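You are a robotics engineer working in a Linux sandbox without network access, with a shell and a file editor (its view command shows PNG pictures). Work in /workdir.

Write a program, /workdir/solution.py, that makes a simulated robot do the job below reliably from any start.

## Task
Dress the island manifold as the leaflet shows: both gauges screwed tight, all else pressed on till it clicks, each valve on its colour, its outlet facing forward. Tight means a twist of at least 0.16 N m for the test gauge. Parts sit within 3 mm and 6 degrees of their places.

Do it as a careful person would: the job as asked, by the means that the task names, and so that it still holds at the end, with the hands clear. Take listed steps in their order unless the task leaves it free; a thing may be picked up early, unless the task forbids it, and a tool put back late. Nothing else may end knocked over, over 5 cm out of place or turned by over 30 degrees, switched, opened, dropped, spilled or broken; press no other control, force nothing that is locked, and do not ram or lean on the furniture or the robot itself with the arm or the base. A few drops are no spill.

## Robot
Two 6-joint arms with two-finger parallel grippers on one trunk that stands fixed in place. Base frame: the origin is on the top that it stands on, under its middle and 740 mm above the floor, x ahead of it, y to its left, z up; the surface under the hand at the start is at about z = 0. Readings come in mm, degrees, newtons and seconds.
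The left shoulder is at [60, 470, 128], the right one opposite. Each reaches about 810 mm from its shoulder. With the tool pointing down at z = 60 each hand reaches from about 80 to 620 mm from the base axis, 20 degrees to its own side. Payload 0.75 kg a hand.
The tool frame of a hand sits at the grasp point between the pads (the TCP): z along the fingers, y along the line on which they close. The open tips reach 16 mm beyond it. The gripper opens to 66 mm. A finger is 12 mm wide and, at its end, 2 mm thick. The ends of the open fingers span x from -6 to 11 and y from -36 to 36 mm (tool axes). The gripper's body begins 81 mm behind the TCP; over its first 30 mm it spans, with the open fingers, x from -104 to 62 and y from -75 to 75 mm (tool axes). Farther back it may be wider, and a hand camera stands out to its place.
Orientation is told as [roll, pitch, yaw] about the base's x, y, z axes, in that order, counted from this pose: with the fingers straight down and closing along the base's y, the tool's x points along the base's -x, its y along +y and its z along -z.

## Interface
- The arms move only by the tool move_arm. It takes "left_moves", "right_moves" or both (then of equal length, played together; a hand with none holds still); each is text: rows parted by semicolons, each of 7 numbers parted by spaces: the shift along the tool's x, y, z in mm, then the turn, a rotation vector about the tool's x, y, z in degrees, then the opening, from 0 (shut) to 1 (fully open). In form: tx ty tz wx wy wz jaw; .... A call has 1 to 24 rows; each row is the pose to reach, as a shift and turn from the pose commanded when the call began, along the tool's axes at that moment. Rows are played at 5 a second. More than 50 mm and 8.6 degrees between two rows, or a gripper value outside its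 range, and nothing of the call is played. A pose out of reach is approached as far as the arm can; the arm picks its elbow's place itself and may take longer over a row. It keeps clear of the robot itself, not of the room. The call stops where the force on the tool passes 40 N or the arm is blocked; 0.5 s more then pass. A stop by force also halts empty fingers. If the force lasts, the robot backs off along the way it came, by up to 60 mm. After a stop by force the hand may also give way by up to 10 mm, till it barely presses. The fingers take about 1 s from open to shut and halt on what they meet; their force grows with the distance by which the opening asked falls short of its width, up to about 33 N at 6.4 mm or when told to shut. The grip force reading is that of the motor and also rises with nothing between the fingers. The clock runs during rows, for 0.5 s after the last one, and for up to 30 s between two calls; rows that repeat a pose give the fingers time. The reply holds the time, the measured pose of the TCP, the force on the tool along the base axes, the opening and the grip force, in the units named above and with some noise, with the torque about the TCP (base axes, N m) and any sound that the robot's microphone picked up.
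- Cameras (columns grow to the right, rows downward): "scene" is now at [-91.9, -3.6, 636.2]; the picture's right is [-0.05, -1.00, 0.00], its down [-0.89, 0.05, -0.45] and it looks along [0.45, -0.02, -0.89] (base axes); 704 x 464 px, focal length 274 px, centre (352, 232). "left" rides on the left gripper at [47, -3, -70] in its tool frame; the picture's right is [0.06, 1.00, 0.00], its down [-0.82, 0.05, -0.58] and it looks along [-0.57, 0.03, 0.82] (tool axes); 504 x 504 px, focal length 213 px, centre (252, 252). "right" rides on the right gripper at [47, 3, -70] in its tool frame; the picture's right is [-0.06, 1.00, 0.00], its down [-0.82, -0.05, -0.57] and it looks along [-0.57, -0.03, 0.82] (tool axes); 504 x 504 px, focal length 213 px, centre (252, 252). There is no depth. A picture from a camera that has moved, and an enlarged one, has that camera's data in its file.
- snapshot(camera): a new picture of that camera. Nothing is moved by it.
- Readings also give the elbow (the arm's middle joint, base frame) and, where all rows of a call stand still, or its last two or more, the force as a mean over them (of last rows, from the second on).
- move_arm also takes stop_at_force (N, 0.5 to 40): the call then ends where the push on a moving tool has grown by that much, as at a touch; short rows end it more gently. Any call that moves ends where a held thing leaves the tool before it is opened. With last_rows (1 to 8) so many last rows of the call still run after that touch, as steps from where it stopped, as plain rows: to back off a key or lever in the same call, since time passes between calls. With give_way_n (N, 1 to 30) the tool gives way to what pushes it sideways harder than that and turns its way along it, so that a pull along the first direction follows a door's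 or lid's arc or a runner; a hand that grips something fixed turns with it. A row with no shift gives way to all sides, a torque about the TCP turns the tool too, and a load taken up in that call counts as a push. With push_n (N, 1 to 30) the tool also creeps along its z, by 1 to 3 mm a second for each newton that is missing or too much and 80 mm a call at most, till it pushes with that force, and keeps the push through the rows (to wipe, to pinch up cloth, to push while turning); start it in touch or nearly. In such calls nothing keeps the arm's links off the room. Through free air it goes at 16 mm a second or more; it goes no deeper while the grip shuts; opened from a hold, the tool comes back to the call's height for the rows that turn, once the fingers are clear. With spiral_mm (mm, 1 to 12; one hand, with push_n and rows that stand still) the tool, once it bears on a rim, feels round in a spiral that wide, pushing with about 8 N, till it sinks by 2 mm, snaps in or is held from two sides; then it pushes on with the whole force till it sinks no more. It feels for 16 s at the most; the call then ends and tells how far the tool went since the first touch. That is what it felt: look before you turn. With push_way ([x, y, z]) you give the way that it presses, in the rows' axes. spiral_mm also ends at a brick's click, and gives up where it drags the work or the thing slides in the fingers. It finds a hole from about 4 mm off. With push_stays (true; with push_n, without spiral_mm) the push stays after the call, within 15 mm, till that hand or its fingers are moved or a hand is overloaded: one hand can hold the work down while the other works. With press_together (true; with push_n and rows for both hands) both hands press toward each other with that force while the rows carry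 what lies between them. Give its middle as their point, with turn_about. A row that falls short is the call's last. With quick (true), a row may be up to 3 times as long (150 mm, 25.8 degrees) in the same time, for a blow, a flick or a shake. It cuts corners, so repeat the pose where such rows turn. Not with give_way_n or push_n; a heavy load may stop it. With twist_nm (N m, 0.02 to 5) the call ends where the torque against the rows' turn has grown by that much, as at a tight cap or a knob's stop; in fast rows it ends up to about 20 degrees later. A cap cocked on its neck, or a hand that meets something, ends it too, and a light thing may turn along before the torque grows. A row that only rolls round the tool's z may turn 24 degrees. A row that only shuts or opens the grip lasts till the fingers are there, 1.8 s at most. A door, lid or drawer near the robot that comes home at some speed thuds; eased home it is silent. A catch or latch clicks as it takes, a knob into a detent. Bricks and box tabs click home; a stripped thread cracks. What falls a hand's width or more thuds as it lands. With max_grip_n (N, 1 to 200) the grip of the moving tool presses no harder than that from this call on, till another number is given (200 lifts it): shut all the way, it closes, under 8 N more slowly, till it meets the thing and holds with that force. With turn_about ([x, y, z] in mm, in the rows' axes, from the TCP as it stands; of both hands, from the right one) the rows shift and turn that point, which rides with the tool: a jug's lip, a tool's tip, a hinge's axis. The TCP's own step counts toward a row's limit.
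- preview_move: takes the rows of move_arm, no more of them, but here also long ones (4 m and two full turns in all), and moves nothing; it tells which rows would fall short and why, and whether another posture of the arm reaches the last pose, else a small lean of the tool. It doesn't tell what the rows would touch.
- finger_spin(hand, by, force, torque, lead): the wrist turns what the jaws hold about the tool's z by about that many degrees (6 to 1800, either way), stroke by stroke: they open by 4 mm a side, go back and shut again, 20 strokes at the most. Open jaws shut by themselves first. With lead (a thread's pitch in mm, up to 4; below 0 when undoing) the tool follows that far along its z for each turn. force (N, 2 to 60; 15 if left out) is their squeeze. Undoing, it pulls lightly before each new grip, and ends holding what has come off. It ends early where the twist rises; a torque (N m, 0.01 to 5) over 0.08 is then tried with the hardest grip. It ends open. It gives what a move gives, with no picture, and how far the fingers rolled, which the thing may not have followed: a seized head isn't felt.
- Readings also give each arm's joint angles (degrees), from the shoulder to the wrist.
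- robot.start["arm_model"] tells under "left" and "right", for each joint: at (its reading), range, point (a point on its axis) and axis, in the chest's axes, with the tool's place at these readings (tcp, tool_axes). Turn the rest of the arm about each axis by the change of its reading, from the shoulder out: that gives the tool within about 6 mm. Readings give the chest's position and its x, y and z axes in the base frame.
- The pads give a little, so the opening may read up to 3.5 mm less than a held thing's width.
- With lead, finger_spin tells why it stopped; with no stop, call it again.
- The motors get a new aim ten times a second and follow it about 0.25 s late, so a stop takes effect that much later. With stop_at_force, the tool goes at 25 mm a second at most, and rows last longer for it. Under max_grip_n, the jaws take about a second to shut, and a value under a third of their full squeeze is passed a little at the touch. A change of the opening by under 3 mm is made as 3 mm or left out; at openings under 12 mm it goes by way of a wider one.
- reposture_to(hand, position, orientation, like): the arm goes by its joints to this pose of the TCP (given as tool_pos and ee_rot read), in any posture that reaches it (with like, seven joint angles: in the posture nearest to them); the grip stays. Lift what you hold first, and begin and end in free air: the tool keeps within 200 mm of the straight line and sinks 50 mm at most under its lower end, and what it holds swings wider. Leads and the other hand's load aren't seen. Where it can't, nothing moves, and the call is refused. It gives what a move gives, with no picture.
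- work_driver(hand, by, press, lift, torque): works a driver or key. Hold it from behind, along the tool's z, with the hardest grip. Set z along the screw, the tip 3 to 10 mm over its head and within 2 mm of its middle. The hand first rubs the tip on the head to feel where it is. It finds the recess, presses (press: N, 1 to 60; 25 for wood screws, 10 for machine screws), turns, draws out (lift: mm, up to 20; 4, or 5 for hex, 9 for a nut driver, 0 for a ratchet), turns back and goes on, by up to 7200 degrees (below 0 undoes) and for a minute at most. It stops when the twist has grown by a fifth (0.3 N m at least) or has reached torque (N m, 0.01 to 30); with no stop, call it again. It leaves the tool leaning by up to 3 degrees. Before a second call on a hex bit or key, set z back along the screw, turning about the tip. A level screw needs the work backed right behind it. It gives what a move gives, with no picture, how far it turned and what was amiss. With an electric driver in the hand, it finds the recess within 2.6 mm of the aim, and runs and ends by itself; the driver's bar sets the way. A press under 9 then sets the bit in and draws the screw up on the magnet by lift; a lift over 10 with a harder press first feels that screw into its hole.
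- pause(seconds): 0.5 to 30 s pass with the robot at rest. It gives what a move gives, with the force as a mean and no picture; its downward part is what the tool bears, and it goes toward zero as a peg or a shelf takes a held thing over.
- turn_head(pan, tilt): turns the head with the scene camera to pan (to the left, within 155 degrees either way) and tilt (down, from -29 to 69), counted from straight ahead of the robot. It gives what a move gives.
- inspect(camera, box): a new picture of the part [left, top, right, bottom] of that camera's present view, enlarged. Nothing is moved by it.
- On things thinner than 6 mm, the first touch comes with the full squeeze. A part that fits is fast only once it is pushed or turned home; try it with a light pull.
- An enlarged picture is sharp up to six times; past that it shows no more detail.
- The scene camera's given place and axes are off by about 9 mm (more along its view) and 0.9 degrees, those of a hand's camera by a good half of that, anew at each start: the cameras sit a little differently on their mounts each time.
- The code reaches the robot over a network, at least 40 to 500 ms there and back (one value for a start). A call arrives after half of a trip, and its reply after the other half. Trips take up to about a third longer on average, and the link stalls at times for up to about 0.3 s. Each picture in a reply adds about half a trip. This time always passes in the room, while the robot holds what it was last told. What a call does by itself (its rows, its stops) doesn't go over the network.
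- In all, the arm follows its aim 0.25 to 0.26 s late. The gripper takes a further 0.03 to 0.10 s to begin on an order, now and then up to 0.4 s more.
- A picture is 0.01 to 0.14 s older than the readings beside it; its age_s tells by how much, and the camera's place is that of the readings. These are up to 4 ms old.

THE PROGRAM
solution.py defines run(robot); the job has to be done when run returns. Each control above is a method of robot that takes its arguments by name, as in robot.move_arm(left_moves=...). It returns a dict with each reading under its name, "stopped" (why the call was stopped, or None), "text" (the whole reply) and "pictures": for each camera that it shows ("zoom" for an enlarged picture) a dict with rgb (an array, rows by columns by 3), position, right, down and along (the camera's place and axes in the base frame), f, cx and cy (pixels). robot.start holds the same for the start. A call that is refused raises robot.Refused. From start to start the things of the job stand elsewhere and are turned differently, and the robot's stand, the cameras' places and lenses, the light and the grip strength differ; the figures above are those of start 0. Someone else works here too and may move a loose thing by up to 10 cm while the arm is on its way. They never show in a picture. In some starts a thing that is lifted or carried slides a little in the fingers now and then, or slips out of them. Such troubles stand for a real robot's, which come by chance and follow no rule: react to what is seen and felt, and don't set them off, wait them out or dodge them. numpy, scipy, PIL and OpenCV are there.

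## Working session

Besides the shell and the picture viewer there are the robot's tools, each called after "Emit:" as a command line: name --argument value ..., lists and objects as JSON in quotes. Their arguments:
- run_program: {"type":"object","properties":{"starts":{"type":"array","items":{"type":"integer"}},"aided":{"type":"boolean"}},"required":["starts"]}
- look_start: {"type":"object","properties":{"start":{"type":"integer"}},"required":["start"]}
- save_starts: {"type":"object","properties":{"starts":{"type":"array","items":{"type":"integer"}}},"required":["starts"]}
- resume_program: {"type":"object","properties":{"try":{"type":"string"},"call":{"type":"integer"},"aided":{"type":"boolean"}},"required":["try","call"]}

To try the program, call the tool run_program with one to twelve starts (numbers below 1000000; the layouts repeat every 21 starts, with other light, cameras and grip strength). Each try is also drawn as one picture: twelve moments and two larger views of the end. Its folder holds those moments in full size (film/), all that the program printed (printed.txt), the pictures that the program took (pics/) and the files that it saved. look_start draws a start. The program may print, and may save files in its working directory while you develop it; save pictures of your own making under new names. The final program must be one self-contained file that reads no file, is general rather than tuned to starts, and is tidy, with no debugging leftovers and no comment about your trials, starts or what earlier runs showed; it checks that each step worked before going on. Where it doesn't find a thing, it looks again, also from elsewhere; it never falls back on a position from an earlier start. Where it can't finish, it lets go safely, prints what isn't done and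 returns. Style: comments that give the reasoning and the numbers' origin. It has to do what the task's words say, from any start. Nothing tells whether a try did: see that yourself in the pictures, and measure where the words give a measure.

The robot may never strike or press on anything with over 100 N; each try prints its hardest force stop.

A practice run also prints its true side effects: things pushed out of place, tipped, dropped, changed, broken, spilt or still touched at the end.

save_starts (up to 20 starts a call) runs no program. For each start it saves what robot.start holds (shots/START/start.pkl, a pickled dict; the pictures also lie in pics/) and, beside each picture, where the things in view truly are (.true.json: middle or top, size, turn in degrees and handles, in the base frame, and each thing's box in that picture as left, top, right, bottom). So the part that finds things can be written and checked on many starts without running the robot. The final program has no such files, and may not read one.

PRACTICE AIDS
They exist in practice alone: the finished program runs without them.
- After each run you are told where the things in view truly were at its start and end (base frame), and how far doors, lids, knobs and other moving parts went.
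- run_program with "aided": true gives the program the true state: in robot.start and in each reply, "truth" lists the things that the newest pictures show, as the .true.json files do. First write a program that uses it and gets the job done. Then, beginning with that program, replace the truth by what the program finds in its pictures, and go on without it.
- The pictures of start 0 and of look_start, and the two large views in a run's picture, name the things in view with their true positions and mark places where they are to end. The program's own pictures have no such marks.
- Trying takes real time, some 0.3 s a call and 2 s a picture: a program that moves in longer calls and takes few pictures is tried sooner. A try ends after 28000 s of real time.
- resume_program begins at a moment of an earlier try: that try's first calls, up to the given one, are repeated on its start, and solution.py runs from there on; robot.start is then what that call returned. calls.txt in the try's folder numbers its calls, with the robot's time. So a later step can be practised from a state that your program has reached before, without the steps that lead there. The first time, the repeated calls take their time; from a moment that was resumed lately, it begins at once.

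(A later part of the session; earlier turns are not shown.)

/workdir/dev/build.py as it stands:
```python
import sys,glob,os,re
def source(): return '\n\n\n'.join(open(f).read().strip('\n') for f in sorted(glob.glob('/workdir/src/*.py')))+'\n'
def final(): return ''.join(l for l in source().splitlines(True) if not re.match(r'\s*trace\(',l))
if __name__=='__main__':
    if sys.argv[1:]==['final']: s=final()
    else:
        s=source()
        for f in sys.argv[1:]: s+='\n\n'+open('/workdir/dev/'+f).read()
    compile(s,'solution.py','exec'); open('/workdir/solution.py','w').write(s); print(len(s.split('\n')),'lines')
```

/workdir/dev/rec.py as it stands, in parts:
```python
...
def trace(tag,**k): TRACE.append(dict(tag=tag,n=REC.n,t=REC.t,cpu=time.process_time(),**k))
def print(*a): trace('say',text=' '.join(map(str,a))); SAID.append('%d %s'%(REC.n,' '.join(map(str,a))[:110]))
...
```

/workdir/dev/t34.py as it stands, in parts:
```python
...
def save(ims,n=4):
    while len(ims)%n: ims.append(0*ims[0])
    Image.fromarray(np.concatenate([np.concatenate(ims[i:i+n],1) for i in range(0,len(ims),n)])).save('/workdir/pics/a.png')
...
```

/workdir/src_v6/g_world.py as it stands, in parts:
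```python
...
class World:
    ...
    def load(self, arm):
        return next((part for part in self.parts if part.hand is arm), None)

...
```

```bash
cd /workdir; cat src/c_things.py | sed -n 1,160p; ls runs/03[45]_start*/trace.pkl | wc -l
```

```text
# --------------------------------------------------------------------------------------------------
# The things of the job. All sizes are measured from close pictures.
# A part's frame: the origin is in its mouth, z runs along its axis, x along a valve's outlet.
# The manifold's frame: the origin is under the board's middle, x points away from the outlets' side.
# --------------------------------------------------------------------------------------------------

FRONT, BACK, TUBE_Z, BOARD_TOP = -42, 42, 45.7, 18
ELBOW_Y, NIPPLE_Y, STUB_Y = 150, 90, (25, -35, -95, -155)
ELBOW_TOP, NIPPLE_TOP, STUB_TOP = 89.6, 78.8, 87.4


def manifold_shape():
    shape = Shape(3).box(SAME, (-89, 89), (-200, 200), (0, BOARD_TOP), BOARD)
    for label in ((124.8, 174.9), (-115.1, 15)):
        shape.box(SAME, (-86.7, -69.5), label, (BOARD_TOP, BOARD_TOP + 0.2), WHITE)
    for x, ring, sleeves in ((FRONT, BLUE, (None, BLUE, GREEN, WHITE)), (BACK, RED, (None, RED, YELLOW, None))):
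        tube = shift(x, 0, TUBE_Z) @ rot_x(-90)
        shape.turned(tube, (0, -182.4), COPPER, (15.2, -182.4), COPPER, (15.2, -173.3), COPPER, (13.9, -173.3), COPPER,
                     (13.9, 134), BRASS, (16.2, 134), BRASS, (16.2, 175.3), BRASS, (0, 175.3))
        for y in (119.5, -125.2):                                   # clamps on their rails
            shape.box(shift(x, y), (-24, 24), (-8, 8), (BOARD_TOP, BOARD_TOP + 10), OTHER)
            shape.turned(tube, (13.9, y - 6.5), STEEL, (15.2, y - 6.5), STEEL, (15.2, y + 6.5), STEEL, (13.9, y + 6.5))
        shape.turned(shift(x, ELBOW_Y), (16, TUBE_Z), BRASS, (16, 61.7), BRASS, (17.1, 62.7), BRASS, (17.1, 86.7), BRASS,
                     (15, 86.7), ring, (15, ELBOW_TOP), ring, (11.3, ELBOW_TOP), ring, (0, 77.6))
        shape.hexagon(shift(x, NIPPLE_Y), 21.7, 55.7, 65.5, BRASS)
        shape.turned(shift(x, NIPPLE_Y), (7.8, 65.5), BRASS, (7.8, 77.3), BRASS, (4, NIPPLE_TOP), OTHER, (0, NIPPLE_TOP))
        for y, colour in zip(STUB_Y, sleeves):
            shape.turned(shift(x, y), (10.5, TUBE_Z), colour or COPPER, (10.5, 63.8), COPPER, (11.5, 63.8), COPPER, (11.5, 65.3),
                         COPPER, (7.6, 65.3), COPPER, (7.6, 86.6), COPPER, (6.8, STUB_TOP), COPPER, (6.05, STUB_TOP), BLACK,
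                         (0, STUB_TOP))
            if colour:
                shape.turned(tube, (14.7, y - 16.4), colour, (14.7, y + 16.4))
                shape.box(shift(x, y, TUBE_Z), (-15, -14.8), (-17, 17), (-5.5, 5.5), WHITE)
    return shape.done()


MANIFOLD = manifold_shape()
MANIFOLD_SOLIDS = [box_solid(SAME, (-89, 89), (-200, 200), (0, BOARD_TOP))] + [
    solid for x in (FRONT, BACK) for solid in (
        Solid(shift(x, 0, TUBE_Z) @ rot_x(-90), -183, 176, 16.2), Solid(shift(x, ELBOW_Y), TUBE_Z, ELBOW_TOP, 17.1),
        Solid(shift(x, NIPPLE_Y), TUBE_Z, NIPPLE_TOP, 11), *(Solid(shift(x, y), TUBE_Z, STUB_TOP, 9) for y in STUB_Y))]

# The leaflet leans on a stand; its frame is under the middle of the sheet's foot.
LEAFLET_SHEET = shift(z=3) @ rot_y(30)
LEAFLET = Shape(6).box(LEAFLET_SHEET, (0, 2), (-210, 210), (0, 302), WHITE).done()
LEAFLET_SOLIDS = [box_solid(LEAFLET_SHEET, (-3, 110), (-213, 213), (-3, 305))]

# The pipes stand in a wooden block; its frame is midway between them, y along their line.
PIPE_PITCH, PIPE_FOOT, BLOCK_TOP = 56, 6, 35
BLOCK = Shape(3).box(SAME, (-20, 20), (-50, 50), (0, BLOCK_TOP), BOARD)
for y in (-PIPE_PITCH / 2, PIPE_PITCH / 2):
    BLOCK.turned(shift(0, y, BLOCK_TOP + 0.1), (11.6, 0), BLACK, (0, 0))
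BLOCK.done()
BLOCK_SOLID = box_solid(SAME, (-21, 21), (-51, 51), (0, BLOCK_TOP + 1))


def push_fitting(collar, radius):
    """The profile that valves, arresters and the cap begin with: a socket and its release collar."""
    return (0, 12), collar, (8.2, 1), collar, (radius, 0), collar, (radius, 4.4), BRASS, (13.5, 4.4)


OUTLET = shift(z=35.8) @ rot_y(90)


def valve_shape(colour):
    return (Shape(1.2).turned(SAME, *push_fitting(colour, 12.6), BRASS, (13.5, 7.1), colour, (13.9, 7.1), colour, (13.9, 19.1),
                              BRASS, (13.5, 19.1), BRASS, (13.5, 20.2), BRASS, (11.2, 26), BRASS, (10, 26), BRASS, (10, 45.6))
            .hexagon(SAME, 20, 45.6, 51.8, BRASS)
            .turned(SAME, (3.8, 51.8), STEEL, (3.8, 62.5), STEEL, (2.8, 63.7), STEEL, (0, 63.7))
            .turned(OUTLET, (6.2, 7), BRASS, (6.2, 18.1)).hexagon(OUTLET, 15.5, 18.1, 26.8, STEEL).done())


def turned_shape(spacing, *profile):
    return Shape(spacing).turned(SAME, *profile).done()


def lying(height, middle, tilt, roll=0):
    """The pose of a part that lies on its side along x, with the point middle of its axis at that height."""
    return shift(z=height) @ rot_y(tilt) @ rot_z(roll) @ shift(z=-middle)


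class Kind:
    """A kind of part.

    marks: the materials by which it is spotted. body: (from, to, radius) of cylinders that enclose it.
    rests: the ways it can rest on the bench, the usual ones (so many as usual) first.
    holds: heights on its axis where the pads may take it, best first; the first so many as fits serve to fit it."""

    def __init__(self, name, shape, marks, body, rests, usual, holds, fits, outlet=()):
        self.name, self.shape, self.marks, self.body = name, shape, marks, body
        self.rests, self.usual, self.holds, self.fits, self.outlet = rests, usual, holds, fits, outlet
        self.length, self.radius = body[-1][1], max(radius for _, _, radius in body)
        self.middle = shift(z=self.length / 2)
        self.solids = [Solid(SAME, *piece) for piece in body] + [Solid(OUTLET, *piece) for piece in outlet]
        self.balls = np.concatenate([solid.balls() for solid in self.solids])

    def radius_between(self, low, high):
        return max([radius for start, end, radius in self.body if start < high and end > low], default=0)


def valve(name, colour):
    # On its side it leans on its outlet, to the left or to the right.
    rests = [lying(12.4, 33, 93, 83), lying(12.4, 33, 93, -83), SAME, lying(12.4, 33, 93, 180)]
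    return Kind(f"{name} valve", valve_shape(colour), (colour, BRASS) if colour == YELLOW else (colour,),
                [(0, 21, 13.9), (21, 52, 11), (52, 63.7, 3.8)], rests, 3, (13, 17, 45), 3, [(0, 18, 6.2), (18, 26.8, 8.9)])


def handwheel(name, colour):
    shape = turned_shape(1.2, (0, 6), OTHER, (3.5, 0), colour, (8, 0), colour, (8, 7.5), colour, (16.9, 7.5), colour,
                         (16.9, 16.2), colour, (14.8, 18.7), colour, (5.45, 18.7), STEEL, (5.45, 19), STEEL, (0, 19))
    return Kind(f"{name} handwheel", shape, (colour,), [(0, 7.5, 8), (7.5, 19, 16.9)],
                [SAME, shift(z=19) @ rot_x(180), lying(12, 10, 40), lying(16.9, 12, 90)], 1, (12, 6.5), 1)


def pipe(name, colour):
    shape = turned_shape(2, (0, 0), BLACK, (8, 0), colour, (11.1, 0), colour, (11.1, 109.2), colour, (10.3, 110), colour,
                         (8, 110), BLACK, (0, 110))
    return Kind(f"{name} pipe", shape, (colour,), [(0, 110, 11.1)], [shift(z=PIPE_FOOT), lying(11.1, 55, 90)], 1, (75, 45), 1)


GAUGE = Kind("gauge", turned_shape(
    1.8, (0, 8), OTHER, (7, 0.8), BRASS, (14.5, 0.8), BRASS, (14.5, 17), BRASS, (5.5, 22), BRASS, (5.5, 27.4), BLACK,
    (24.9, 27.4), BLACK, (24.9, 43.3), STEEL, (25.5, 43.3), STEEL, (25.5, 47), STEEL, (23.2, 49.4), STEEL, (22.8, 48.8), WHITE,
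    (2.2, 48.8), BLACK, (0, 48.8)),
    (WHITE, BRASS), [(0, 27, 14.5), (27, 50, 25.5)],
    [SAME, lying(25.5, 25, 90), lying(22.3, 25, 68), shift(z=50) @ rot_x(180)], 1, (36, 12), 1)
ARRESTER = Kind("arrester", turned_shape(
    1.5, *push_fitting(WHITE, 13), BRASS, (13.5, 20.5), BRASS, (11.4, 27.5), BRASS, (12.2, 27.5), BRASS, (12.2, 32.3), BRASS,
    (11.4, 32.3), COPPER, (11.4, 48.3), WHITE, (11.4, 66.8), BLUE, (11.4, 71.5), WHITE, (11.4, 74.9), COPPER,
    (11.4, 86.1), COPPER, (8.6, 92), COPPER, (0, 93)),
    (WHITE, COPPER), [(0, 21, 13.5), (21, 93, 11.4)], [lying(12.5, 46.5, 92), SAME], 2, (63, 38, 12), 2)
CAP = Kind("cap", turned_shape(
    1.2, (0, 12), WHITE, (8.2, 1), WHITE, (13.1, 0.6), WHITE, (13.15, 4), BRASS, (13.3, 19.5), BRASS, (11, 27), BRASS,
    (10.5, 29.7), BRASS, (0, 29.7)),
    (BRASS,), [(0, 21, 13.5), (21, 30, 11.2)], [SAME, lying(13.5, 15, 90), shift(z=30) @ rot_x(180)], 1, (14, 19), 2)
BLUE_PIPE, RED_PIPE = pipe("blue", BLUE), pipe("red", RED)
BLUE_WHEEL, RED_WHEEL = handwheel("blue", BLUE), handwheel("red", RED)


class Seat:
    """A place on the manifold. pose: the part's when it is home; depth: how far it travels from the rim to there."""

    def __init__(self, kind, x, y, home, rim, on=None):
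        self.kind, self.pose, self.depth, self.on = kind, shift(x, y, home) @ rot_z(180), rim - home, on
        self.name = f"{'front' if x == FRONT else 'back'} {kind.name}" + (f" on the {on.kind.name}" if on else "")


VALVE_SEATS = [Seat(valve(name, colour), x, STUB_Y[stub], 66, STUB_TOP) for name, colour, x, stub in (
    ("red", RED, BACK, 1), ("yellow", YELLOW, BACK, 2),
    ("blue", BLUE, FRONT, 1), ("green", GREEN, FRONT, 2), ("white", WHITE, FRONT, 3))]
# The leaflet's steps in their order. Within a step the back row goes first, so that no hand has to reach over a new part.
STEPS = [[Seat(GAUGE, BACK, NIPPLE_Y, 66, NIPPLE_TOP), Seat(GAUGE, FRONT, NIPPLE_Y, 66, NIPPLE_TOP)],
         [Seat(RED_PIPE, BACK, ELBOW_Y, 66, ELBOW_TOP), Seat(BLUE_PIPE, FRONT, ELBOW_Y, 66, ELBOW_TOP)],
         [Seat(CAP, BACK, STUB_Y[3], 66, STUB_TOP), *(Seat(ARRESTER, x, STUB_Y[0], 66, STUB_TOP) for x in (BACK, FRONT))],
         VALVE_SEATS,
         [Seat(RED_WHEEL if seat.pose[0, 3] == BACK else BLUE_WHEEL, *seat.pose[:2, 3], 118.5, 129.7, seat)
          for seat in VALVE_SEATS]]
SEATS = [seat for step in STEPS for seat in step]
KINDS = list(dict.fromkeys(seat.kind for seat in SEATS))
24
```

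```bash
cd /workdir/dev; export OMP_NUM_THREADS=1; cat > t90.py <<'EOF'
import glob,pickle,numpy as np,collections
rows=[]
for d in sorted(glob.glob('/workdir/runs/03[2-5]_start*')):
    try: T=pickle.load(open(d+'/trace.pkl','rb'))
    except Exception as e: continue
    cur=None
    for t in T:
        if t['tag']=='do':
            cur=None
            if t['what']=='hand_over':
                hold=t['args'][0]['hold']; cur=dict(d=d.split('/')[-1],kind=t['kind'],hold=hold,sh=[],ct=[],miss=[]); rows.append(cur)
        elif t['tag']=='over' and cur is not None:
            cur['sh'].append(round(t['share'],2)); cur['ct'].append(int(t['count'])); cur['miss'].append(np.round(t['miss'],1))
by=collections.defaultdict(list)
for r in rows:
    h=r['hold']; tilt=np.degrees(np.arctan2(h[2,0],-h[2,2]))
    k='valve' if 'valve' in r['kind'] else r['kind']
    pad=(h@np.array([0,0,7,1]))[2]
    by[(k,round(tilt),round(pad/5)*5)].append((min(r['sh']) if r['sh'] else -1,min(r['ct']) if r['ct'] else -1,len(r['sh'])))
for k in sorted(by):
    a=np.array(by[k]); print(k,len(a),'share min %.2f med %.2f'%(a[:,0].min(),np.median(a[:,0])),'count min %d med %d'%(a[:,1].min(),np.median(a[:,1])),'looks',a[:,2].mean().round(1))
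EOF
python3 t90.py
```

```text
('arrester', -30, 65) 5 share min 0.78 med 0.81 count min 108 med 125 looks 2.0
('arrester', -15, 65) 30 share min 0.65 med 0.79 count min 70 med 97 looks 2.5
('arrester', 0, 65) 1 share min 0.72 med 0.72 count min 70 med 70 looks 3.0
('arrester', 15, 60) 1 share min 0.80 med 0.80 count min 33 med 33 looks 3.0
('gauge', 0, 35) 5 share min 0.25 med 0.40 count min 48 med 78 looks 2.2
('valve', -15, 45) 58 share min 0.52 med 0.70 count min 64 med 86 looks 2.4
('valve', 0, 45) 93 share min -1.00 med 0.66 count min -1 med 77 looks 2.6
('valve', 15, 45) 25 share min -1.00 med 0.62 count min -1 med 58 looks 2.4
('valve', 30, 45) 1 share min 0.69 med 0.69 count min 66 med 66 looks 3.0
('valve', 45, 45) 2 share min 0.58 med 0.60 count min 71 med 76 looks 2.5
```

```bash
cd /workdir; python3 - <<'EOF'
import glob,os,collections
fs=sorted([os.path.basename(f)[:-4] for f in glob.glob('runs/038_start88/pics/*.png')],key=lambda s:int(s.split('_')[0]))
print(' '.join(f.replace('_left','L').replace('_right','R').replace('_zoom','z').replace('_scene','S') for f in fs))
EOF
```

```text
000S 000L 000R 006L 007R 008S 009z 010S 012L 015L 017L 020L 022L 025L 027L 032R 034R 037R 039R 042R 045R 047R 050S 051z 052z 053z 054z 055z 056z 059L 063R 067L 070R 074L 078R 082L 086R 089L 093R 097L 103L 106L 112L 122R 126R 130R 134R 145L 149L 153L 156L 157z 164L 165z 167L 168z 200L 201z 206R 210R 213R 218R 231L 235L 239L 242L 243z 247L 248z 256L 257z 285L 286z 289z 290z 292L 296L 300L 304L 305z 309L 310z 315L 317z 331L 332z 336L 342L 345L 348L 349z 354L 355z 362L 363z 376L 377z 380z 381z 384R 385R 387z 388z 389z 390z 391z 392z 393z 395R 398L 401R 404L 408R 411L 414R 417L 420R 424L 427R 429R 430R 432z 433z 434z 435z 436z 437z 438z 440R 443L 446R 449L 453R 457L 460R 463L 466R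 469L 473R 475R 476R 478z 479z 480z 481z 482z 483z 484z 486R 490L 493R 496L 499R 503L 506R 509L 512R 515L 518R 520R 521R 523z 524z 526z 527z 528z 529z 530z 533R 536L 539R 542L 545R 548L 551R 555L 558R 561L 564R 566R 567R 569z 570z 571z 572z 573z 574z 575z 577R 580L 584R 588L 591R 594L 597R 600L 604R 607L 610R 612R 613R 616z 617z 618z 619z 620z 621z 622z 624R 627L 630R 633L 636R 639L 642R 645L 649R 652L 655R 657R 658R 660z 661z 662z 663z 664z 665z 666z 668R 671L 674R 679L 682R 686L 689R 692L 695R 698L 701R 703R 704R 706z 707z 708z 709z 710z 711z 712z 714R 717L 721R 724L 727R 730L 733R 736L 739R 742L 745R 748R 749R 751z 752z 753z 754z 755z 756z 757z 760R 763L 766R 769L 773R 776L 779R 782L 785R 788L 791R 793R 794R 797z 798z 799z 800z 801z 802z 803z 805R 808L 811R 814L 817R 820L 824R 827L 830R 833L 837R 839R 840R 842z 843z 844z 845z 846z 847z 848z 850R 853L 856R 859L 862R 866L 869R 872L 875R 879L 882R 884R 885R 887z 888z 889z 890z 891z 892z 893z 895R 899L 902R 905L 908R 911L 914R 917L 920R 923L 927R 929R 930R 932z 933z 934z 935z 936z 937z 938z 940R 943L 946R 949L 952R 955L 959R 962L 965R 969L 972R 974R 975R 978z 979z 980z 981z 982z 983z 984z 986R 989L 992R 995L 998R 1001L 1004R 1007L 1010R 1013L 1016R 1018R 1019R 1021z 1022z 1023z 1024z 1025z 1026z 1027z 1029R 1033L 1036R 1039L 1043R 1046L 1049R 1053L 1056R 1059L 1062R 1065L 1069L 1072L 1076L 1077z 1084L 1085z 1088L 1089z 1099L 1100z 1105R 1106R 1108z 1109z 1110z 1111z 1112z 1113z 1114z 1116R 1119L 1122R 1125L 1128R 1133L 1139R 1142L 1145R 1148L 1151R 1154R 1155R 1157z 1158z 1159z 1160z 1161z 1162z 1163z 1165R 1167R 1172R 1176R 1179R 1183R 1186R 1189R 1190z 1194R 1195z 1199R 1200z 1211R 1212z 1215z 1216z 1218R 1222R 1225R 1228R 1229z 1235R 1236z 1239R 1240z 1252R 1253z 1256z 1257z 1258z 1261L 1265L 1268L 1271L 1274R 1278R 1284R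 1286R 1287z 1292R 1293z 1296R 1297z 1309R 1310z 1314L 1318L 1321L 1325L 1327R 1330R 1332R 1340R 1344R 1345z 1349R 1350z 1357R 1358z 1368R 1369z 1375L 1380L 1384L 1389z 1390z 1391z 1392z 1393z 1394z 1395z 1398L 1402L 1405L 1408L 1410R 1414R 1421R 1423R 1424z 1430R 1431z 1438R 1439z 1452R 1453z 1457L 1462L 1465L 1470L 1472R 1475R 1482R 1485R 1486z 1493R 1494z 1500R 1501z 1510R 1511z 1515L 1519L 1522L 1525L 1527R 1533R 1540R 1543R 1544z 1548R 1549z 1552R 1553z 1563R 1564z 1568z 1569z 1570z 1571z 1572z 1575R 1579R 1582R 1585R 1586z 1589R 1590z 1596R 1597z 1609R 1610z 1614R 1621R 1624R 1627R 1628z 1634R 1635z 1638R 1639z 1650R 1651z 1656R 1660R 1663R 1666R 1667z 1671R 1672z 1674R 1675z 1687R 1688z 1692R 1696R 1699R 1702R 1703z 1707R 1708z 1710R 1711z 1722R 1723z 1727R 1731R 1734R 1736R 1737z 1741R 1742z 1745R 1746z 1759R 1760z 1763z 1764z 1765z 1766z 1767z 1768z 1769z 1770z 1771z 1772z 1773z 1774z 1775z 1776z 1777z 1778z 1779z
```

View /workdir/runs/038_start88/film.png

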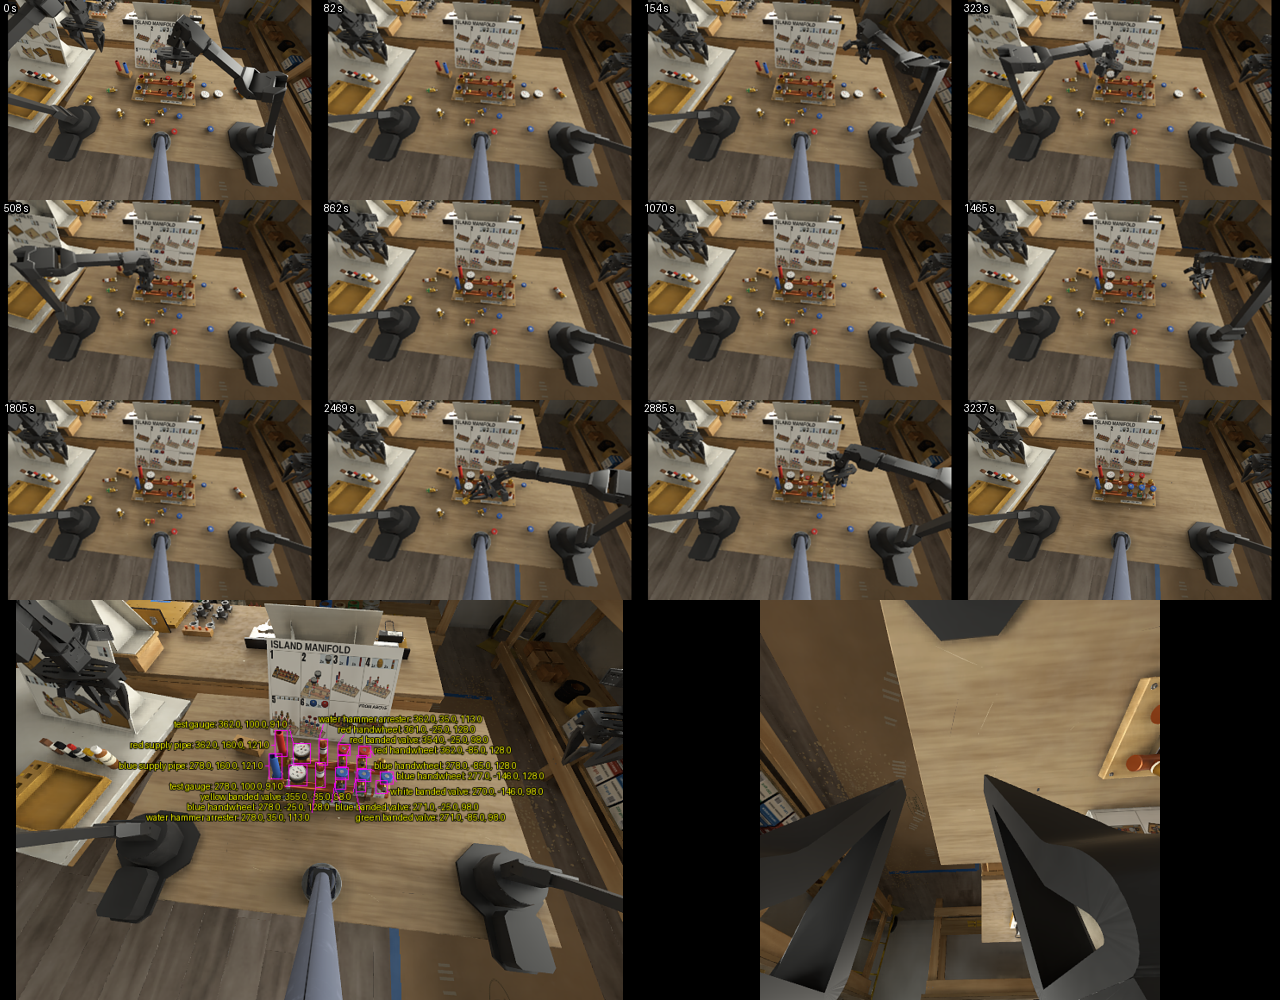

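```bash
cd /workdir; python3 - <<'EOF'
from PIL import Image, ImageDraw
names=['384_right','385_right','395_right','429_right','430_right','475_right','1105_right','1106_right','1151_right','1154_right','1176_right','1179_right']
S=Image.new('RGB',(4*420,3*420))
for i,n in enumerate(names):
    im=Image.open(f'runs/038_start88/pics/{n}.png').convert('RGB').resize((420,420)); ImageDraw.Draw(im).text((4,4),n,fill=(255,255,0)); S.paste(im,((i%4)*420,(i//4)*420))
S.save('/tmp/s.png')
EOF
```

```text
(no output)
```

View /tmp/s.png

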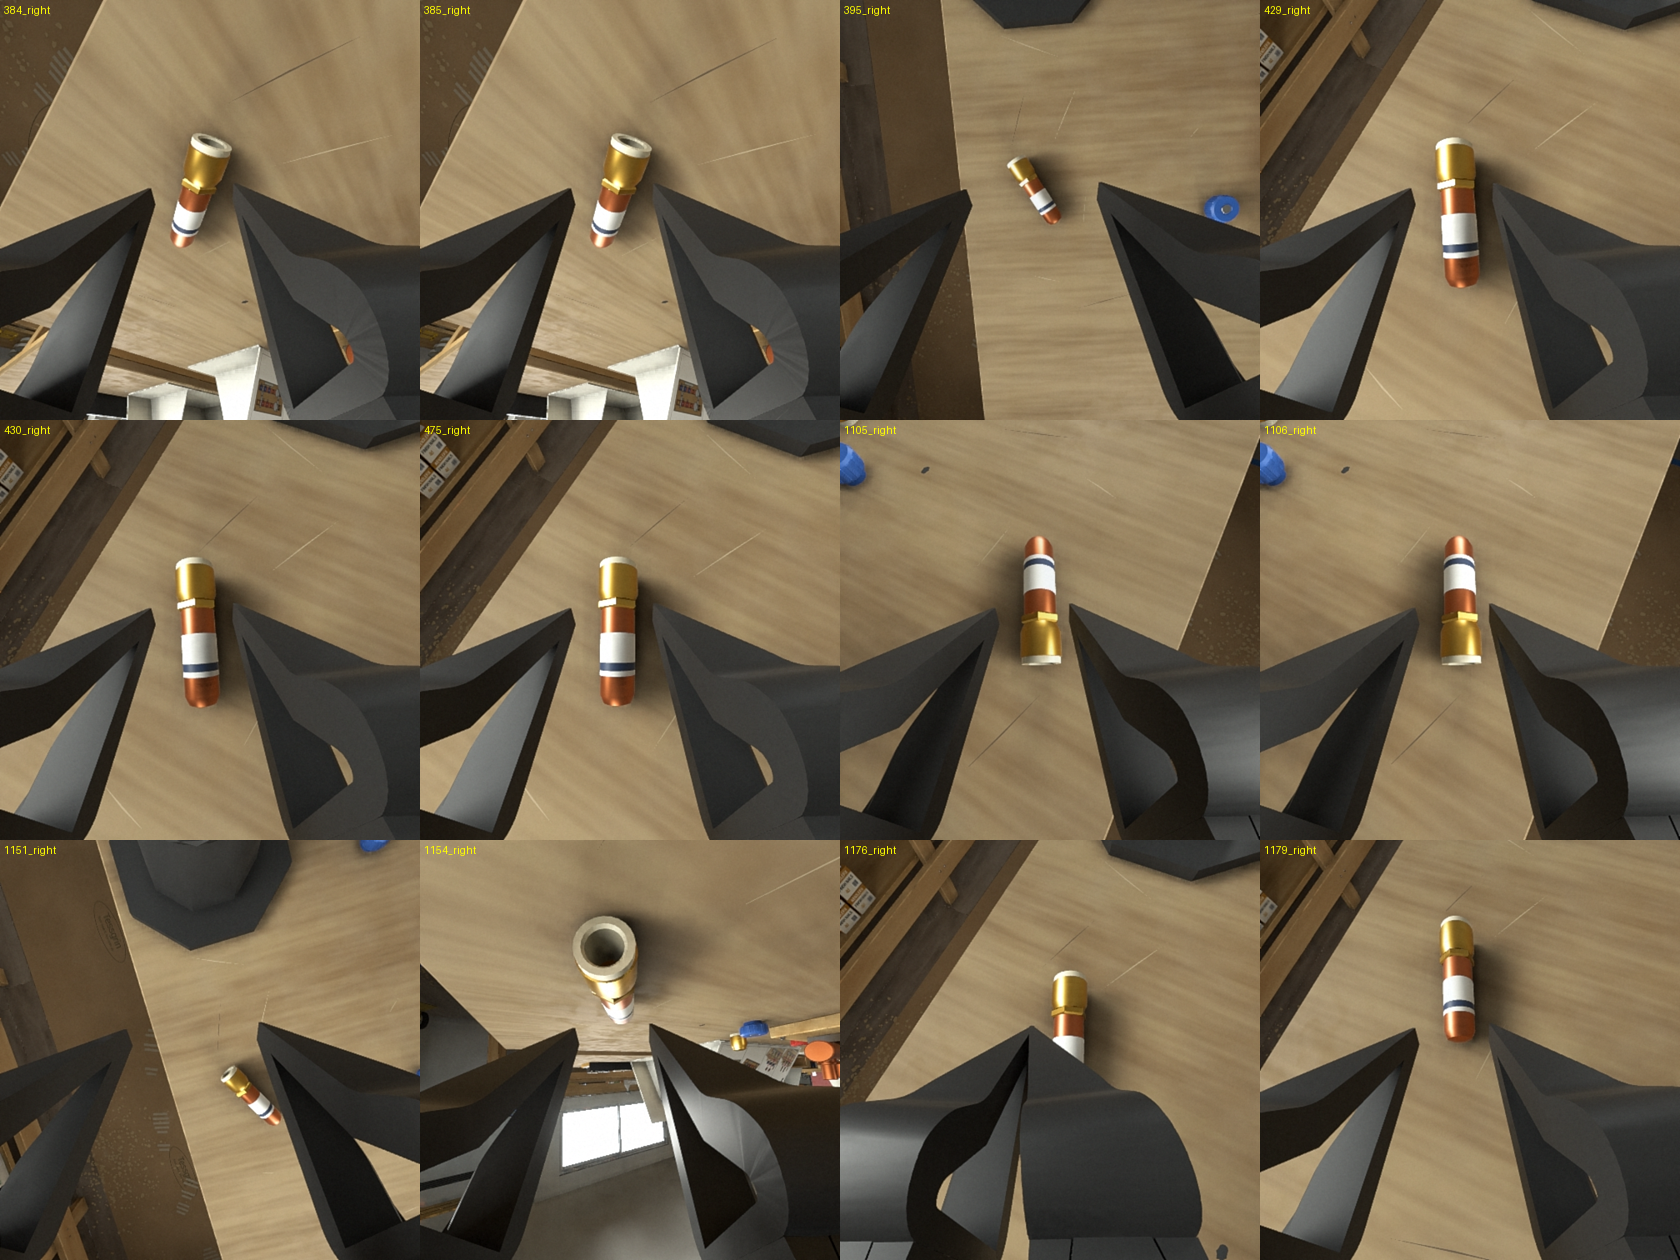

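```bash
cd /workdir; cat src/i_find.py
```

```text
# --------------------------------------------------------------------------------------------------
# Finding the loose parts.
# --------------------------------------------------------------------------------------------------


def upright(pose):
    return pose[2, 2] > 0.97


def on_end(pose):
    return abs(pose[2, 2]) > 0.97


def level(pose):
    """A round part's pose, spun about its axis so that its y is level: then some of its grasps close level too."""
    return pose if on_end(pose) else pose @ rot_z(bearing(*pose[2, :2]) + 180)


def in_block(kind, pose):
    return kind in (RED_PIPE, BLUE_PIPE) and upright(pose)


def on_bench(place):
    """On the bench that the arms stand on, whose far edge and ends are measured from pictures."""
    return -120 < place[0] < 650 and abs(place[1]) < 620


def part_skin(kind, pose, view):
    points, materials, area = skin_in_view(kind.shape, pose, view)
    free = points[:, 2] > (BLOCK_TOP if in_block(kind, pose) else -np.inf)
    return points[free], materials[free], area


def support(kind, pose, view, reach=0.0, step=1.0):
    """Slide the part over the bench by up to reach. At the best place: the mm2 that speak for it, those in sight, the pose."""
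    points, materials, area = part_skin(kind, pose, view)
    shifts = grid(span(reach, step), span(reach, step), [0])
    votes, shows = evidence(view, points + shifts[:, None], materials)
    best = np.argmax(votes.sum(1) - 0.05 * norm(shifts, axis=1))
    return votes[best].sum() * area, shows[best].sum() * area, shift(*shifts[best]) @ pose


def patches(view, material):
    """The middle pixels of patches of that material which no known thing accounts for."""
    covered = cv2.dilate(np.isfinite(view.depth).astype(np.uint8), np.ones((2, 2))).repeat(4, 0).repeat(4, 1)
    coloured = (LIKELIEST[view.bins] == material) & (EVIDENCE[material, view.bins] > 0.5)
    mask = (coloured & (covered[:view.size[1], :view.size[0]] == 0)).astype(np.uint8)
    _, _, stats, middles = cv2.connectedComponentsWithStats(cv2.morphologyEx(mask, cv2.MORPH_OPEN, np.ones((2, 2))))
    places = view.on_level(middles, 20)
    # The smallest mark is a valve's band seen end on, the largest a gauge's dial.
    return [middle for middle, place, area in zip(middles[1:], places[1:], stats[1:, 4])
            if on_bench(place) and area > 12 and 50 < area / view.per_mm(place) ** 2 < 3500]


def most_support(tries):
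    return max(tries, key=lambda found: found[0])


def turned_rests(kind, rest, place, yaws):
    """The poses in which a part rests that way with its middle over place. A round part on end looks the same at any yaw."""
    yaws = yaws if kind.outlet or not on_end(rest) else [0]
    return shift(*place[:2]) @ rot_z(yaws) @ shift(*-(rest @ kind.middle)[:2, 3]) @ rest


def explain(kind, view, pixel, material, rests):
    """The pose, among the ways to rest, in which the part has that material at the pixel and suits the picture best."""
    tries = []
    for rest in rests:
        for pose in turned_rests(kind, rest, view.on_level(pixel[None], (rest @ kind.middle)[2, 3])[0], range(0, 360, 20)):
            points, materials, _ = part_skin(kind, pose, view)
            if np.any(materials == material):
                mark = points[materials == material].mean(0)
                tries.append(support(kind, shift(*(view.on_level(pixel[None], mark[2])[0] - mark)) @ pose, view, 10, 5))
    if not tries:
        return None
    pose = most_support(tries)[2]
    middle = shift(*(pose @ kind.middle)[:2, 3])
    return most_support([support(kind, middle @ rot_z(yaw) @ inv(middle) @ pose, view, 4, 2) for yaw in (0, -7, 7, -14, 14)])


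def rested(kind, pose):
    """The pose set right onto the bench, if it is nearly so: the bench is known better than a picture tells height and lean."""
    middle = pose @ kind.middle
    for rest in kind.rests:
        own = middle if kind.outlet or on_end(rest) else level(middle)
        miss = own @ inv(rest @ kind.middle)
        if angle_between(miss[:3, 2], Z) < 10 and abs(middle[2, 3] - (rest @ kind.middle)[2, 3]) < 7:
            turned = rot_z(bearing(*miss[:2, 0])) @ rest
            return shift(*(middle - turned @ kind.middle)[:2, 3]) @ turned
    return pose


def fit_kind(kind, pose, views, *how):
    """fit_edges for one part. No picture tells how a round part is spun about its axis."""
    return fit_edges([(kind.shape, SAME)], pose, views, *how, spin=bool(kind.outlet))


def fit_resting(kind, pose, views, others, reaches):
    """Fit a part that rests on something: free to slide and turn, but hardly to rise or lean."""
    frame = shift(*(pose @ kind.middle)[:3, 3])
    if in_block(kind, pose):
        others = others + [(BLOCK, shift(*pose[:2, 3]) @ shift(y=PIPE_PITCH / 2))]
    fit = fit_kind(kind, pose, views, others, frame, (8, 8, 1, 1, 1, 12), reaches)
    fit.pose = rested(kind, fit.pose)
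    return fit


def fit_any_rest(kind, pose, views, others, reaches):
    """Colours find a part, but may mistake how it rests there: a valve's outlet to the left for one to the right, say.

    So every way that they allow is fitted, and the edges decide; the given pose gives way only to a clearly better one."""
    place, yaws = (pose @ kind.middle)[:3, 3], bearing(*pose[:2, 2]) + np.arange(0, 360, 20)
    tries = [most_support([support(kind, way, views[0], 6, 2) for way in turned_rests(kind, rest, place, yaws)])
             for rest in kind.rests]
    least = max(0.7 * support(kind, pose, views[0])[0], 0)
    starts = [pose] + [way for speaks, _, way in tries if speaks > least]
    fits = [fit_resting(kind, start, views, others, reaches) for start in starts]
    return max(fits, key=lambda fit: fit.count * fit.share * (1.2 if fit is fits[0] else 1))


class Candidate:
    """A part that one view suggests, weighed in all views."""

    def __init__(self, kind, pose, views):
        self.kind, self.pose = kind, pose
        self.weigh(views)

    def weigh(self, views):
        place = (self.pose @ self.kind.middle)[:3, 3]
        views = [view for view in views if view.holds(view.project(place), -20)]
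        speaks, shows = np.array([support(self.kind, self.pose, view, 3, 3)[:2] for view in views] + [(0, 1)]).T
        sharpness = np.array([min(view.per_mm(place), 1.5) for view in views] + [1])
        self.views = [views[i] for i in np.argsort(-speaks[:-1] * sharpness[:-1])[:3] if speaks[i] > 0]
        self.share = np.sum(speaks * sharpness) / np.sum(shows * sharpness)
        self.area = speaks.max()


def missing(world):
    counts = {kind: sum(seat.kind is kind for seat in SEATS) - sum(part.kind is kind for part in world.parts) for kind in KINDS}
    return [kind for kind, count in counts.items() if count > 0]


def place_block(world):
    """The block is of the bench's colour, so it is placed by the two pipes in it."""
    feet = [part.pose[:3, 3] for part in world.parts if in_block(part.kind, part.pose) and not part.seat and not part.hand]
    if len(feet) == 2:
        world.block = shift(*np.mean(feet, 0)[:2]) @ rot_z(bearing(*(feet[0] - feet[1])[:2]) + 90)


def find_block(world, view):
    """Without both pipes, only its dark holes and a shade of colour tell the block, which may have been pushed."""
    others = [thing for thing in world.things() if thing[0] is not BLOCK]
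    view.cover(others + view.screens, 60)
    top = grid(span(28, 4), span(58, 4), [BLOCK_TOP])
    hole, beside = np.hypot(top[:, 0], np.abs(top[:, 1]) - PIPE_PITCH / 2) < 9, BLOCK_SOLID.distance(top) > 0
    materials, signs, pose = np.where(hole, BLACK, BOARD), np.select([hole, beside], [2, -1], 1), world.block
    for reach, turn, step in ((110, 90, 9), (9, 9, 3)):
        pose = search_bench(view, top, materials, signs, pose, reach, turn, step)
    old, new = (fit_edges([(BLOCK, SAME)], start, [view], others, start, (6, 6, 0.1, 0.1, 0.1, 6), (6, 3, 2))
                for start in (world.block, pose))
    trace("block", old=(old.share, old.count), new=(new.share, new.count), pose=new.pose, before=world.block)
    if new.count > max(1.5 * old.count, 24):
        world.block = flat(new.pose)


def core(kind):
    """Points on a part's axis, well inside of it, as balls."""
    return grid([0], [0], np.linspace(8, kind.length - 8, 5), [0])


def plausible(world, kind, pose):
    """Whether a part can be there: inside of nothing else, not behind the leaflet, and not where it was twice sought in vain."""
    place = (pose @ kind.middle)[:3, 3]
    behind, aside, _ = carry(inv(world.leaflet), place)
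    return ((in_block(kind, pose) or clearance(carry_balls(pose[None], core(kind)), world.solids())[0] > 2)
            and not (behind > 0 and abs(aside) < 215)
            and sum(other is kind and norm(place - there) < 25 for other, there in world.phantoms) < 2)


def detect(world, views, unusual=False):
    """Add those of the missing parts that the views show."""
    for view in views:
        view.uncover()
        view.cover(world.things(*world.parts) + view.screens)
        view.cover([(part.kind.shape, part.pose) for part in world.parts], 30)
    # A cap looks much like a piece of a valve, so the first round only takes what accounts for more than a cap can.
    for least, view in itertools.product((600, 150), views):
        candidates, wanted = [], missing(world)
        for material in {mark for kind in wanted for mark in kind.marks}:
            for pixel, kind in itertools.product(patches(view, material), wanted):
                rests = kind.rests if unusual else kind.rests[:kind.usual]
                found = material in kind.marks and explain(kind, view, pixel, material, rests)
                if found and found[0] > max(least, 0.3 * found[1]):
                    candidates.append(Candidate(kind, found[2], views))
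        # The part that accounts for most goes first, and hides its pixels from the smaller ones that might be a piece of it.
        for candidate in sorted(candidates, key=lambda candidate: -candidate.area * candidate.share):
            candidate.weigh(views)
            if candidate.kind in missing(world) and candidate.share > 0.35 and candidate.area * candidate.share > least:
                fit = fit_any_rest(candidate.kind, candidate.pose, candidate.views, world.things(), (5, 3, 2))
                if fit.share > 0.35 and fit.count > 25 and plausible(world, candidate.kind, fit.pose):
                    world.parts.append(Part(candidate.kind, fit.pose))
                    place_block(world)
                    for other in views:
                        other.cover([(candidate.kind.shape, fit.pose)], 30)


def scene_tiles(world):
    """The bench as the head sees it, enlarged about three times."""
    return [world.look_scene(np.array([x, y, 0.0]), (250, 180)) for x in (130, 450) for y in (400, 0, -400)]


def lookout(world, arm, target, yaws=range(-150, 151, 30), distance=240):
    """The nearest free joint angles from which the hand looks steeply down on target; None if there are none."""
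    yaw, tilt = grid(yaws, (-30, -15, 0, 15)).T
    tools = looking_at(arm, target, distance, yaw, tilt)
    joints = arm.joints_at(tools)
    free = (joint_room(joints) > 3) & (world.room(arm, joints, world.solids(), FULL_GAP) > TRAVEL_ROOM + 4)
    cost = np.abs(tilt + 30) + 0.2 * np.abs(joints[:, 5] - arm.joints[5])
    return joints[free][cost[free].argmin()] if free.any() else None


def fit_tumbled(world, kind, spot, views):
    """Fit a part that passes through spot at any slant: the colours suggest a dozen poses, and the edges decide."""
    def ranked(poses):
        votes = [sum(evidence(view, points, materials)[0].sum() * area for view in views
                     for points, materials, area in [skin_in_view(kind.shape, pose, view)]) for pose in poses]
        return poses[np.argsort(votes)[::-1]]

    for view in views:
        view.uncover()
        view.cover(world.things() + view.screens)
    spins = range(0, 360, 60) if kind.outlet else [0]
    yaw, tilt, spin, share = grid(range(0, 360, 30), range(0, 181, 30), spins, (0.15, 0.5, 0.85)).T
    poses = ranked(shift(*spot) @ rot_z(yaw) @ rot_y(tilt) @ rot_z(spin) @ shift(z=-share * kind.length))
    nudges, fits = np.r_[np.zeros((1, 6)), np.eye(6), -np.eye(6)] * (1, 1, 1, 2, 2, 4), []
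    while len(poses) and len(fits) < 12:
        pose = poses[0]
        other_side = bool(kind.outlet) & (poses[:, :3, 0] @ pose[:3, 0] < 0)
        poses = poses[(angle_between(poses[:, :3, 2], pose[:3, 2]) > 40) | other_side]
        for size in np.repeat((5, 2.5), 5):
            pose = ranked(pose @ kind.middle @ from_step(size * nudges) @ inv(kind.middle))[0]
        fits.append(fit_kind(kind, pose, views, world.things(), pose @ kind.middle, (4, 4, 4, 10, 10, 15), (5, 3, 2, 1.5)))
    return max(fits, key=lambda fit: fit.count * fit.share)


def stray_spots(world, kind, views):
    """Up to three places in the open where several views have one of the part's colours."""
    points = grid(range(-20, 640, 7), range(-620, 621, 7), range(10, 110, 7))
    votes = np.max([sum(evidence(view, points, mark)[0] for view in views) for mark in kind.marks], 0)
    points = points[np.argsort(-votes)[:min(np.sum(votes > 1.5), 3000)]]
    points, spots = points[clearance(np.c_[points, 0 * points[:, 0]][:, None], world.solids()) > 4], []
    while len(points) and len(spots) < 3:
        spots.append(points[0])
        points = points[norm(points - points[0], axis=1) > 40]
    return spots


def look_round(world, spot):
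    """Close views of a place from all sides that a hand gets to, and one from the head."""
    views = []
    for arm in sorted(world.arms, key=lambda arm: -arm.side * spot[1]):
        for yaw in (-135, -45, 45, 135):
            if len(views) < 4 and (station := lookout(world, arm, spot, (yaw - 15, yaw, yaw + 15), 190)) is not None:
                world.travel(arm, station)
                views.append(world.look(arm))
        world.park(arm)
    return views + [world.look_scene(spot, (120, 90))]


def detect_strays(world, views):
    """A part that fell may lie on the manifold's board, across its tubes or against something else."""
    for view in views:
        view.uncover()
        view.cover(world.things() + view.screens, 200, BOARD)       # the colours of known things are no sign of it
    for kind in missing(world):
        for spot in stray_spots(world, kind, views):
            if kind in missing(world):
                close = look_round(world, spot)
                fit = fit_tumbled(world, kind, spot, close)
                colours = Candidate(kind, fit.pose, close).share
                trace("stray", kind=kind.name, spot=spot, share=fit.share, count=fit.count, colour=colours, pose=fit.pose, views=len(close))
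                if fit.share > 0.4 and fit.count > 50 and colours > 0.35 and plausible(world, kind, fit.pose):
                    world.parts.append(Part(kind, rested(kind, fit.pose)))


def survey(world, views=(), near=()):
    """Look for the missing parts: from the head, then with the hands wherever the head's sight is blocked.

    Parts that were lost near some places may have fallen, and then rest in unusual ways."""
    for arm in world.arms:
        world.park(arm)
        arm.jaw = 1.0                                       # shut fingers would fill much of the hand's picture
    if world.block is not None and sum(in_block(part.kind, part.pose) for part in world.loose) < 2:
        find_block(world, world.look_scene(world.block[:3, 3], (250, 180)))
    views = scene_tiles(world) + list(views)
    detect(world, views, bool(near))
    round_manifold = carry(world.manifold, [(130, 120, 0), (130, -120, 0), (0, 270, 0), (0, -270, 0), (0, 70, 0), (0, -70, 0)])
    beside = [(x, side * y, 0) for x, y in ((500, 330), (300, 520), (20, 150)) for side in (1, -1)]
    for target in np.array([*near, *round_manifold, *beside]):
        arm = world.arms[int(target[1] < 0)]
        if missing(world) and (station := lookout(world, arm, target)) is not None:
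            world.travel(arm, station)
            views.insert(0, world.look(arm))
            detect(world, views[:1], bool(near))
    if missing(world):
        detect(world, views, True)
    if missing(world):
        detect_strays(world, views)


def look_again(world):
    """Find the parts that have gone from their places: first from where the hands are, then all over the bench."""
    near, world.lost = world.lost, []
    views = [world.look(arm) for arm in world.arms if not world.parked(arm)]
    detect(world, views, True)
    if missing(world):
        survey(world, views, near)
```

```bash
cd /workdir/dev; python3 build.py rec.py
```

```text
2685 lines
```

Emit:
run_program --starts '[88,90]'

```text
start 88: the program ran to its end; ended at 1726 s after 911 calls; force stops 0; side effects: none; picture: runs/039_start88/film.png
truly, at the start (base frame, mm): red banded valve middle [101.0, 79.0, 12.0], turned 158.0 degrees; red handwheel middle [64.0, -68.0, 10.0], turned -171.0 degrees; yellow banded valve middle [196.0, 475.0, 12.0], turned -137.0 degrees; red handwheel middle [432.0, -6.0, 10.0], turned 155.0 degrees; blue banded valve middle [169.0, 12.0, 12.0], turned -177.0 degrees; blue handwheel middle [158.0, -94.0, 10.0], turned 104.0 degrees; green banded valve middle [293.0, 352.0, 12.0], turned -12.0 degrees; blue handwheel middle [100.0, -268.0, 10.0], turned 56.0 degrees; white banded valve middle [135.0, 250.0, 12.0], turned -81.0 degrees; blue handwheel middle [401.0, -255.0, 10.0], turned 144.0 degrees; test gauge middle [304.0, -242.0, 25.0], turned -175.0 degrees; water hammer arrester middle [450.0, 127.0, 13.0], turned -81.0 degrees; red supply pipe middle [445.0, 335.0, 61.0], turned -104.0 degrees; test gauge middle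 [320.0, -327.0, 25.0], turned 7.0 degrees; water hammer arrester middle [366.0, -485.0, 13.0], turned 30.0 degrees; blue supply pipe middle [432.0, 280.0, 61.0], turned -104.0 degrees
truly, at the end (base frame, mm): red banded valve middle [354.0, -25.0, 98.0], turned -90.0 degrees; red handwheel middle [361.0, -26.0, 128.0], turned 39.0 degrees; yellow banded valve middle [355.0, -85.0, 98.0], turned -89.0 degrees; red handwheel middle [362.0, -85.0, 128.0], turned 32.0 degrees; blue banded valve middle [271.0, -25.0, 98.0], turned -90.0 degrees; blue handwheel middle [277.0, -86.0, 128.0], turned -102.0 degrees; green banded valve middle [270.0, -85.0, 98.0], turned -92.0 degrees; blue handwheel middle [277.0, -146.0, 128.0], turned 139.0 degrees; white banded valve middle [270.0, -146.0, 98.0], turned -88.0 degrees; blue handwheel middle [278.0, -25.0, 128.0], turned -155.0 degrees; test gauge middle [362.0, 100.0, 91.0], turned -5.0 degrees; water hammer arrester middle [362.0, 35.0, 113.0], turned 160.0 degrees; red supply pipe middle [362.0, 160.0, 121.0], turned -66.0 degrees; test gauge middle [278.0, 100.0, 91.0], turned 40.0 degrees; water hammer arrester middle [278.0, 35.0, 113.0], turned -76.0 degrees; blue supply pipe middle [278.0, 160.0, 121.0], turned 90.0 degrees
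911 The manifold is dressed.
calls 911 pics 278 sim 1708 cpu 249 real 1392

start 90: the program ran to its end; ended at 1830 s after 968 calls; force stops 0; side effects: none; picture: runs/039_start90/film.png
truly, at the start (base frame, mm): red banded valve middle [194.0, 249.0, 12.0], turned 63.0 degrees; red handwheel middle [147.0, -316.0, 10.0], turned -160.0 degrees; yellow banded valve middle [220.0, 119.0, 32.0], turned 47.0 degrees; red handwheel middle [255.0, -398.0, 10.0], turned 9.0 degrees; blue banded valve middle [436.0, 122.0, 12.0], turned 116.0 degrees; blue handwheel middle [196.0, -178.0, 10.0], turned -27.0 degrees; green banded valve middle [535.0, 263.0, 12.0], turned -172.0 degrees; blue handwheel middle [183.0, -404.0, 10.0], turned 77.0 degrees; white banded valve middle [200.0, 359.0, 12.0], turned 169.0 degrees; blue handwheel middle [139.0, -104.0, 10.0], turned -135.0 degrees; test gauge middle [438.0, -45.0, 25.0], turned 162.0 degrees; water hammer arrester middle [298.0, 250.0, 13.0], turned -30.0 degrees; red supply pipe middle [422.0, 355.0, 61.0], turned -69.0 degrees; test gauge middle [471.0, -284.0, 25.0], turned -164.0 degrees; water hammer arrester middle [296.0, -267.0, 13.0], turned 52.0 degrees; blue supply pipe middle [442.0, 303.0, 61.0], turned -69.0 degrees
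truly, at the end (base frame, mm): red banded valve middle [354.0, -25.0, 98.0], turned -91.0 degrees; red handwheel middle [361.0, -85.0, 128.0], turned -26.0 degrees; yellow banded valve middle [354.0, -85.0, 98.0], turned -92.0 degrees; red handwheel middle [361.0, -26.0, 128.0], turned -74.0 degrees; blue banded valve middle [271.0, -25.0, 98.0], turned -90.0 degrees; blue handwheel middle [278.0, -85.0, 128.0], turned 99.0 degrees; green banded valve middle [271.0, -85.0, 98.0], turned -88.0 degrees; blue handwheel middle [278.0, -145.0, 128.0], turned -133.0 degrees; white banded valve middle [271.0, -145.0, 98.0], turned -91.0 degrees; blue handwheel middle [278.0, -25.0, 128.0], turned 118.0 degrees; test gauge middle [362.0, 100.0, 91.0], turned -150.0 degrees; water hammer arrester middle [278.0, 35.0, 113.0], turned -86.0 degrees; red supply pipe middle [362.0, 160.0, 121.0], turned -107.0 degrees; test gauge middle [278.0, 100.0, 91.0], turned -120.0 degrees; water hammer arrester middle [362.0, 35.0, 113.0], turned 94.0 degrees; blue supply pipe middle [278.0, 160.0, 121.0], turned 153.0 degrees
968 The manifold is dressed.
calls 968 pics 288 sim 1812 cpu 259 real 1445
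```

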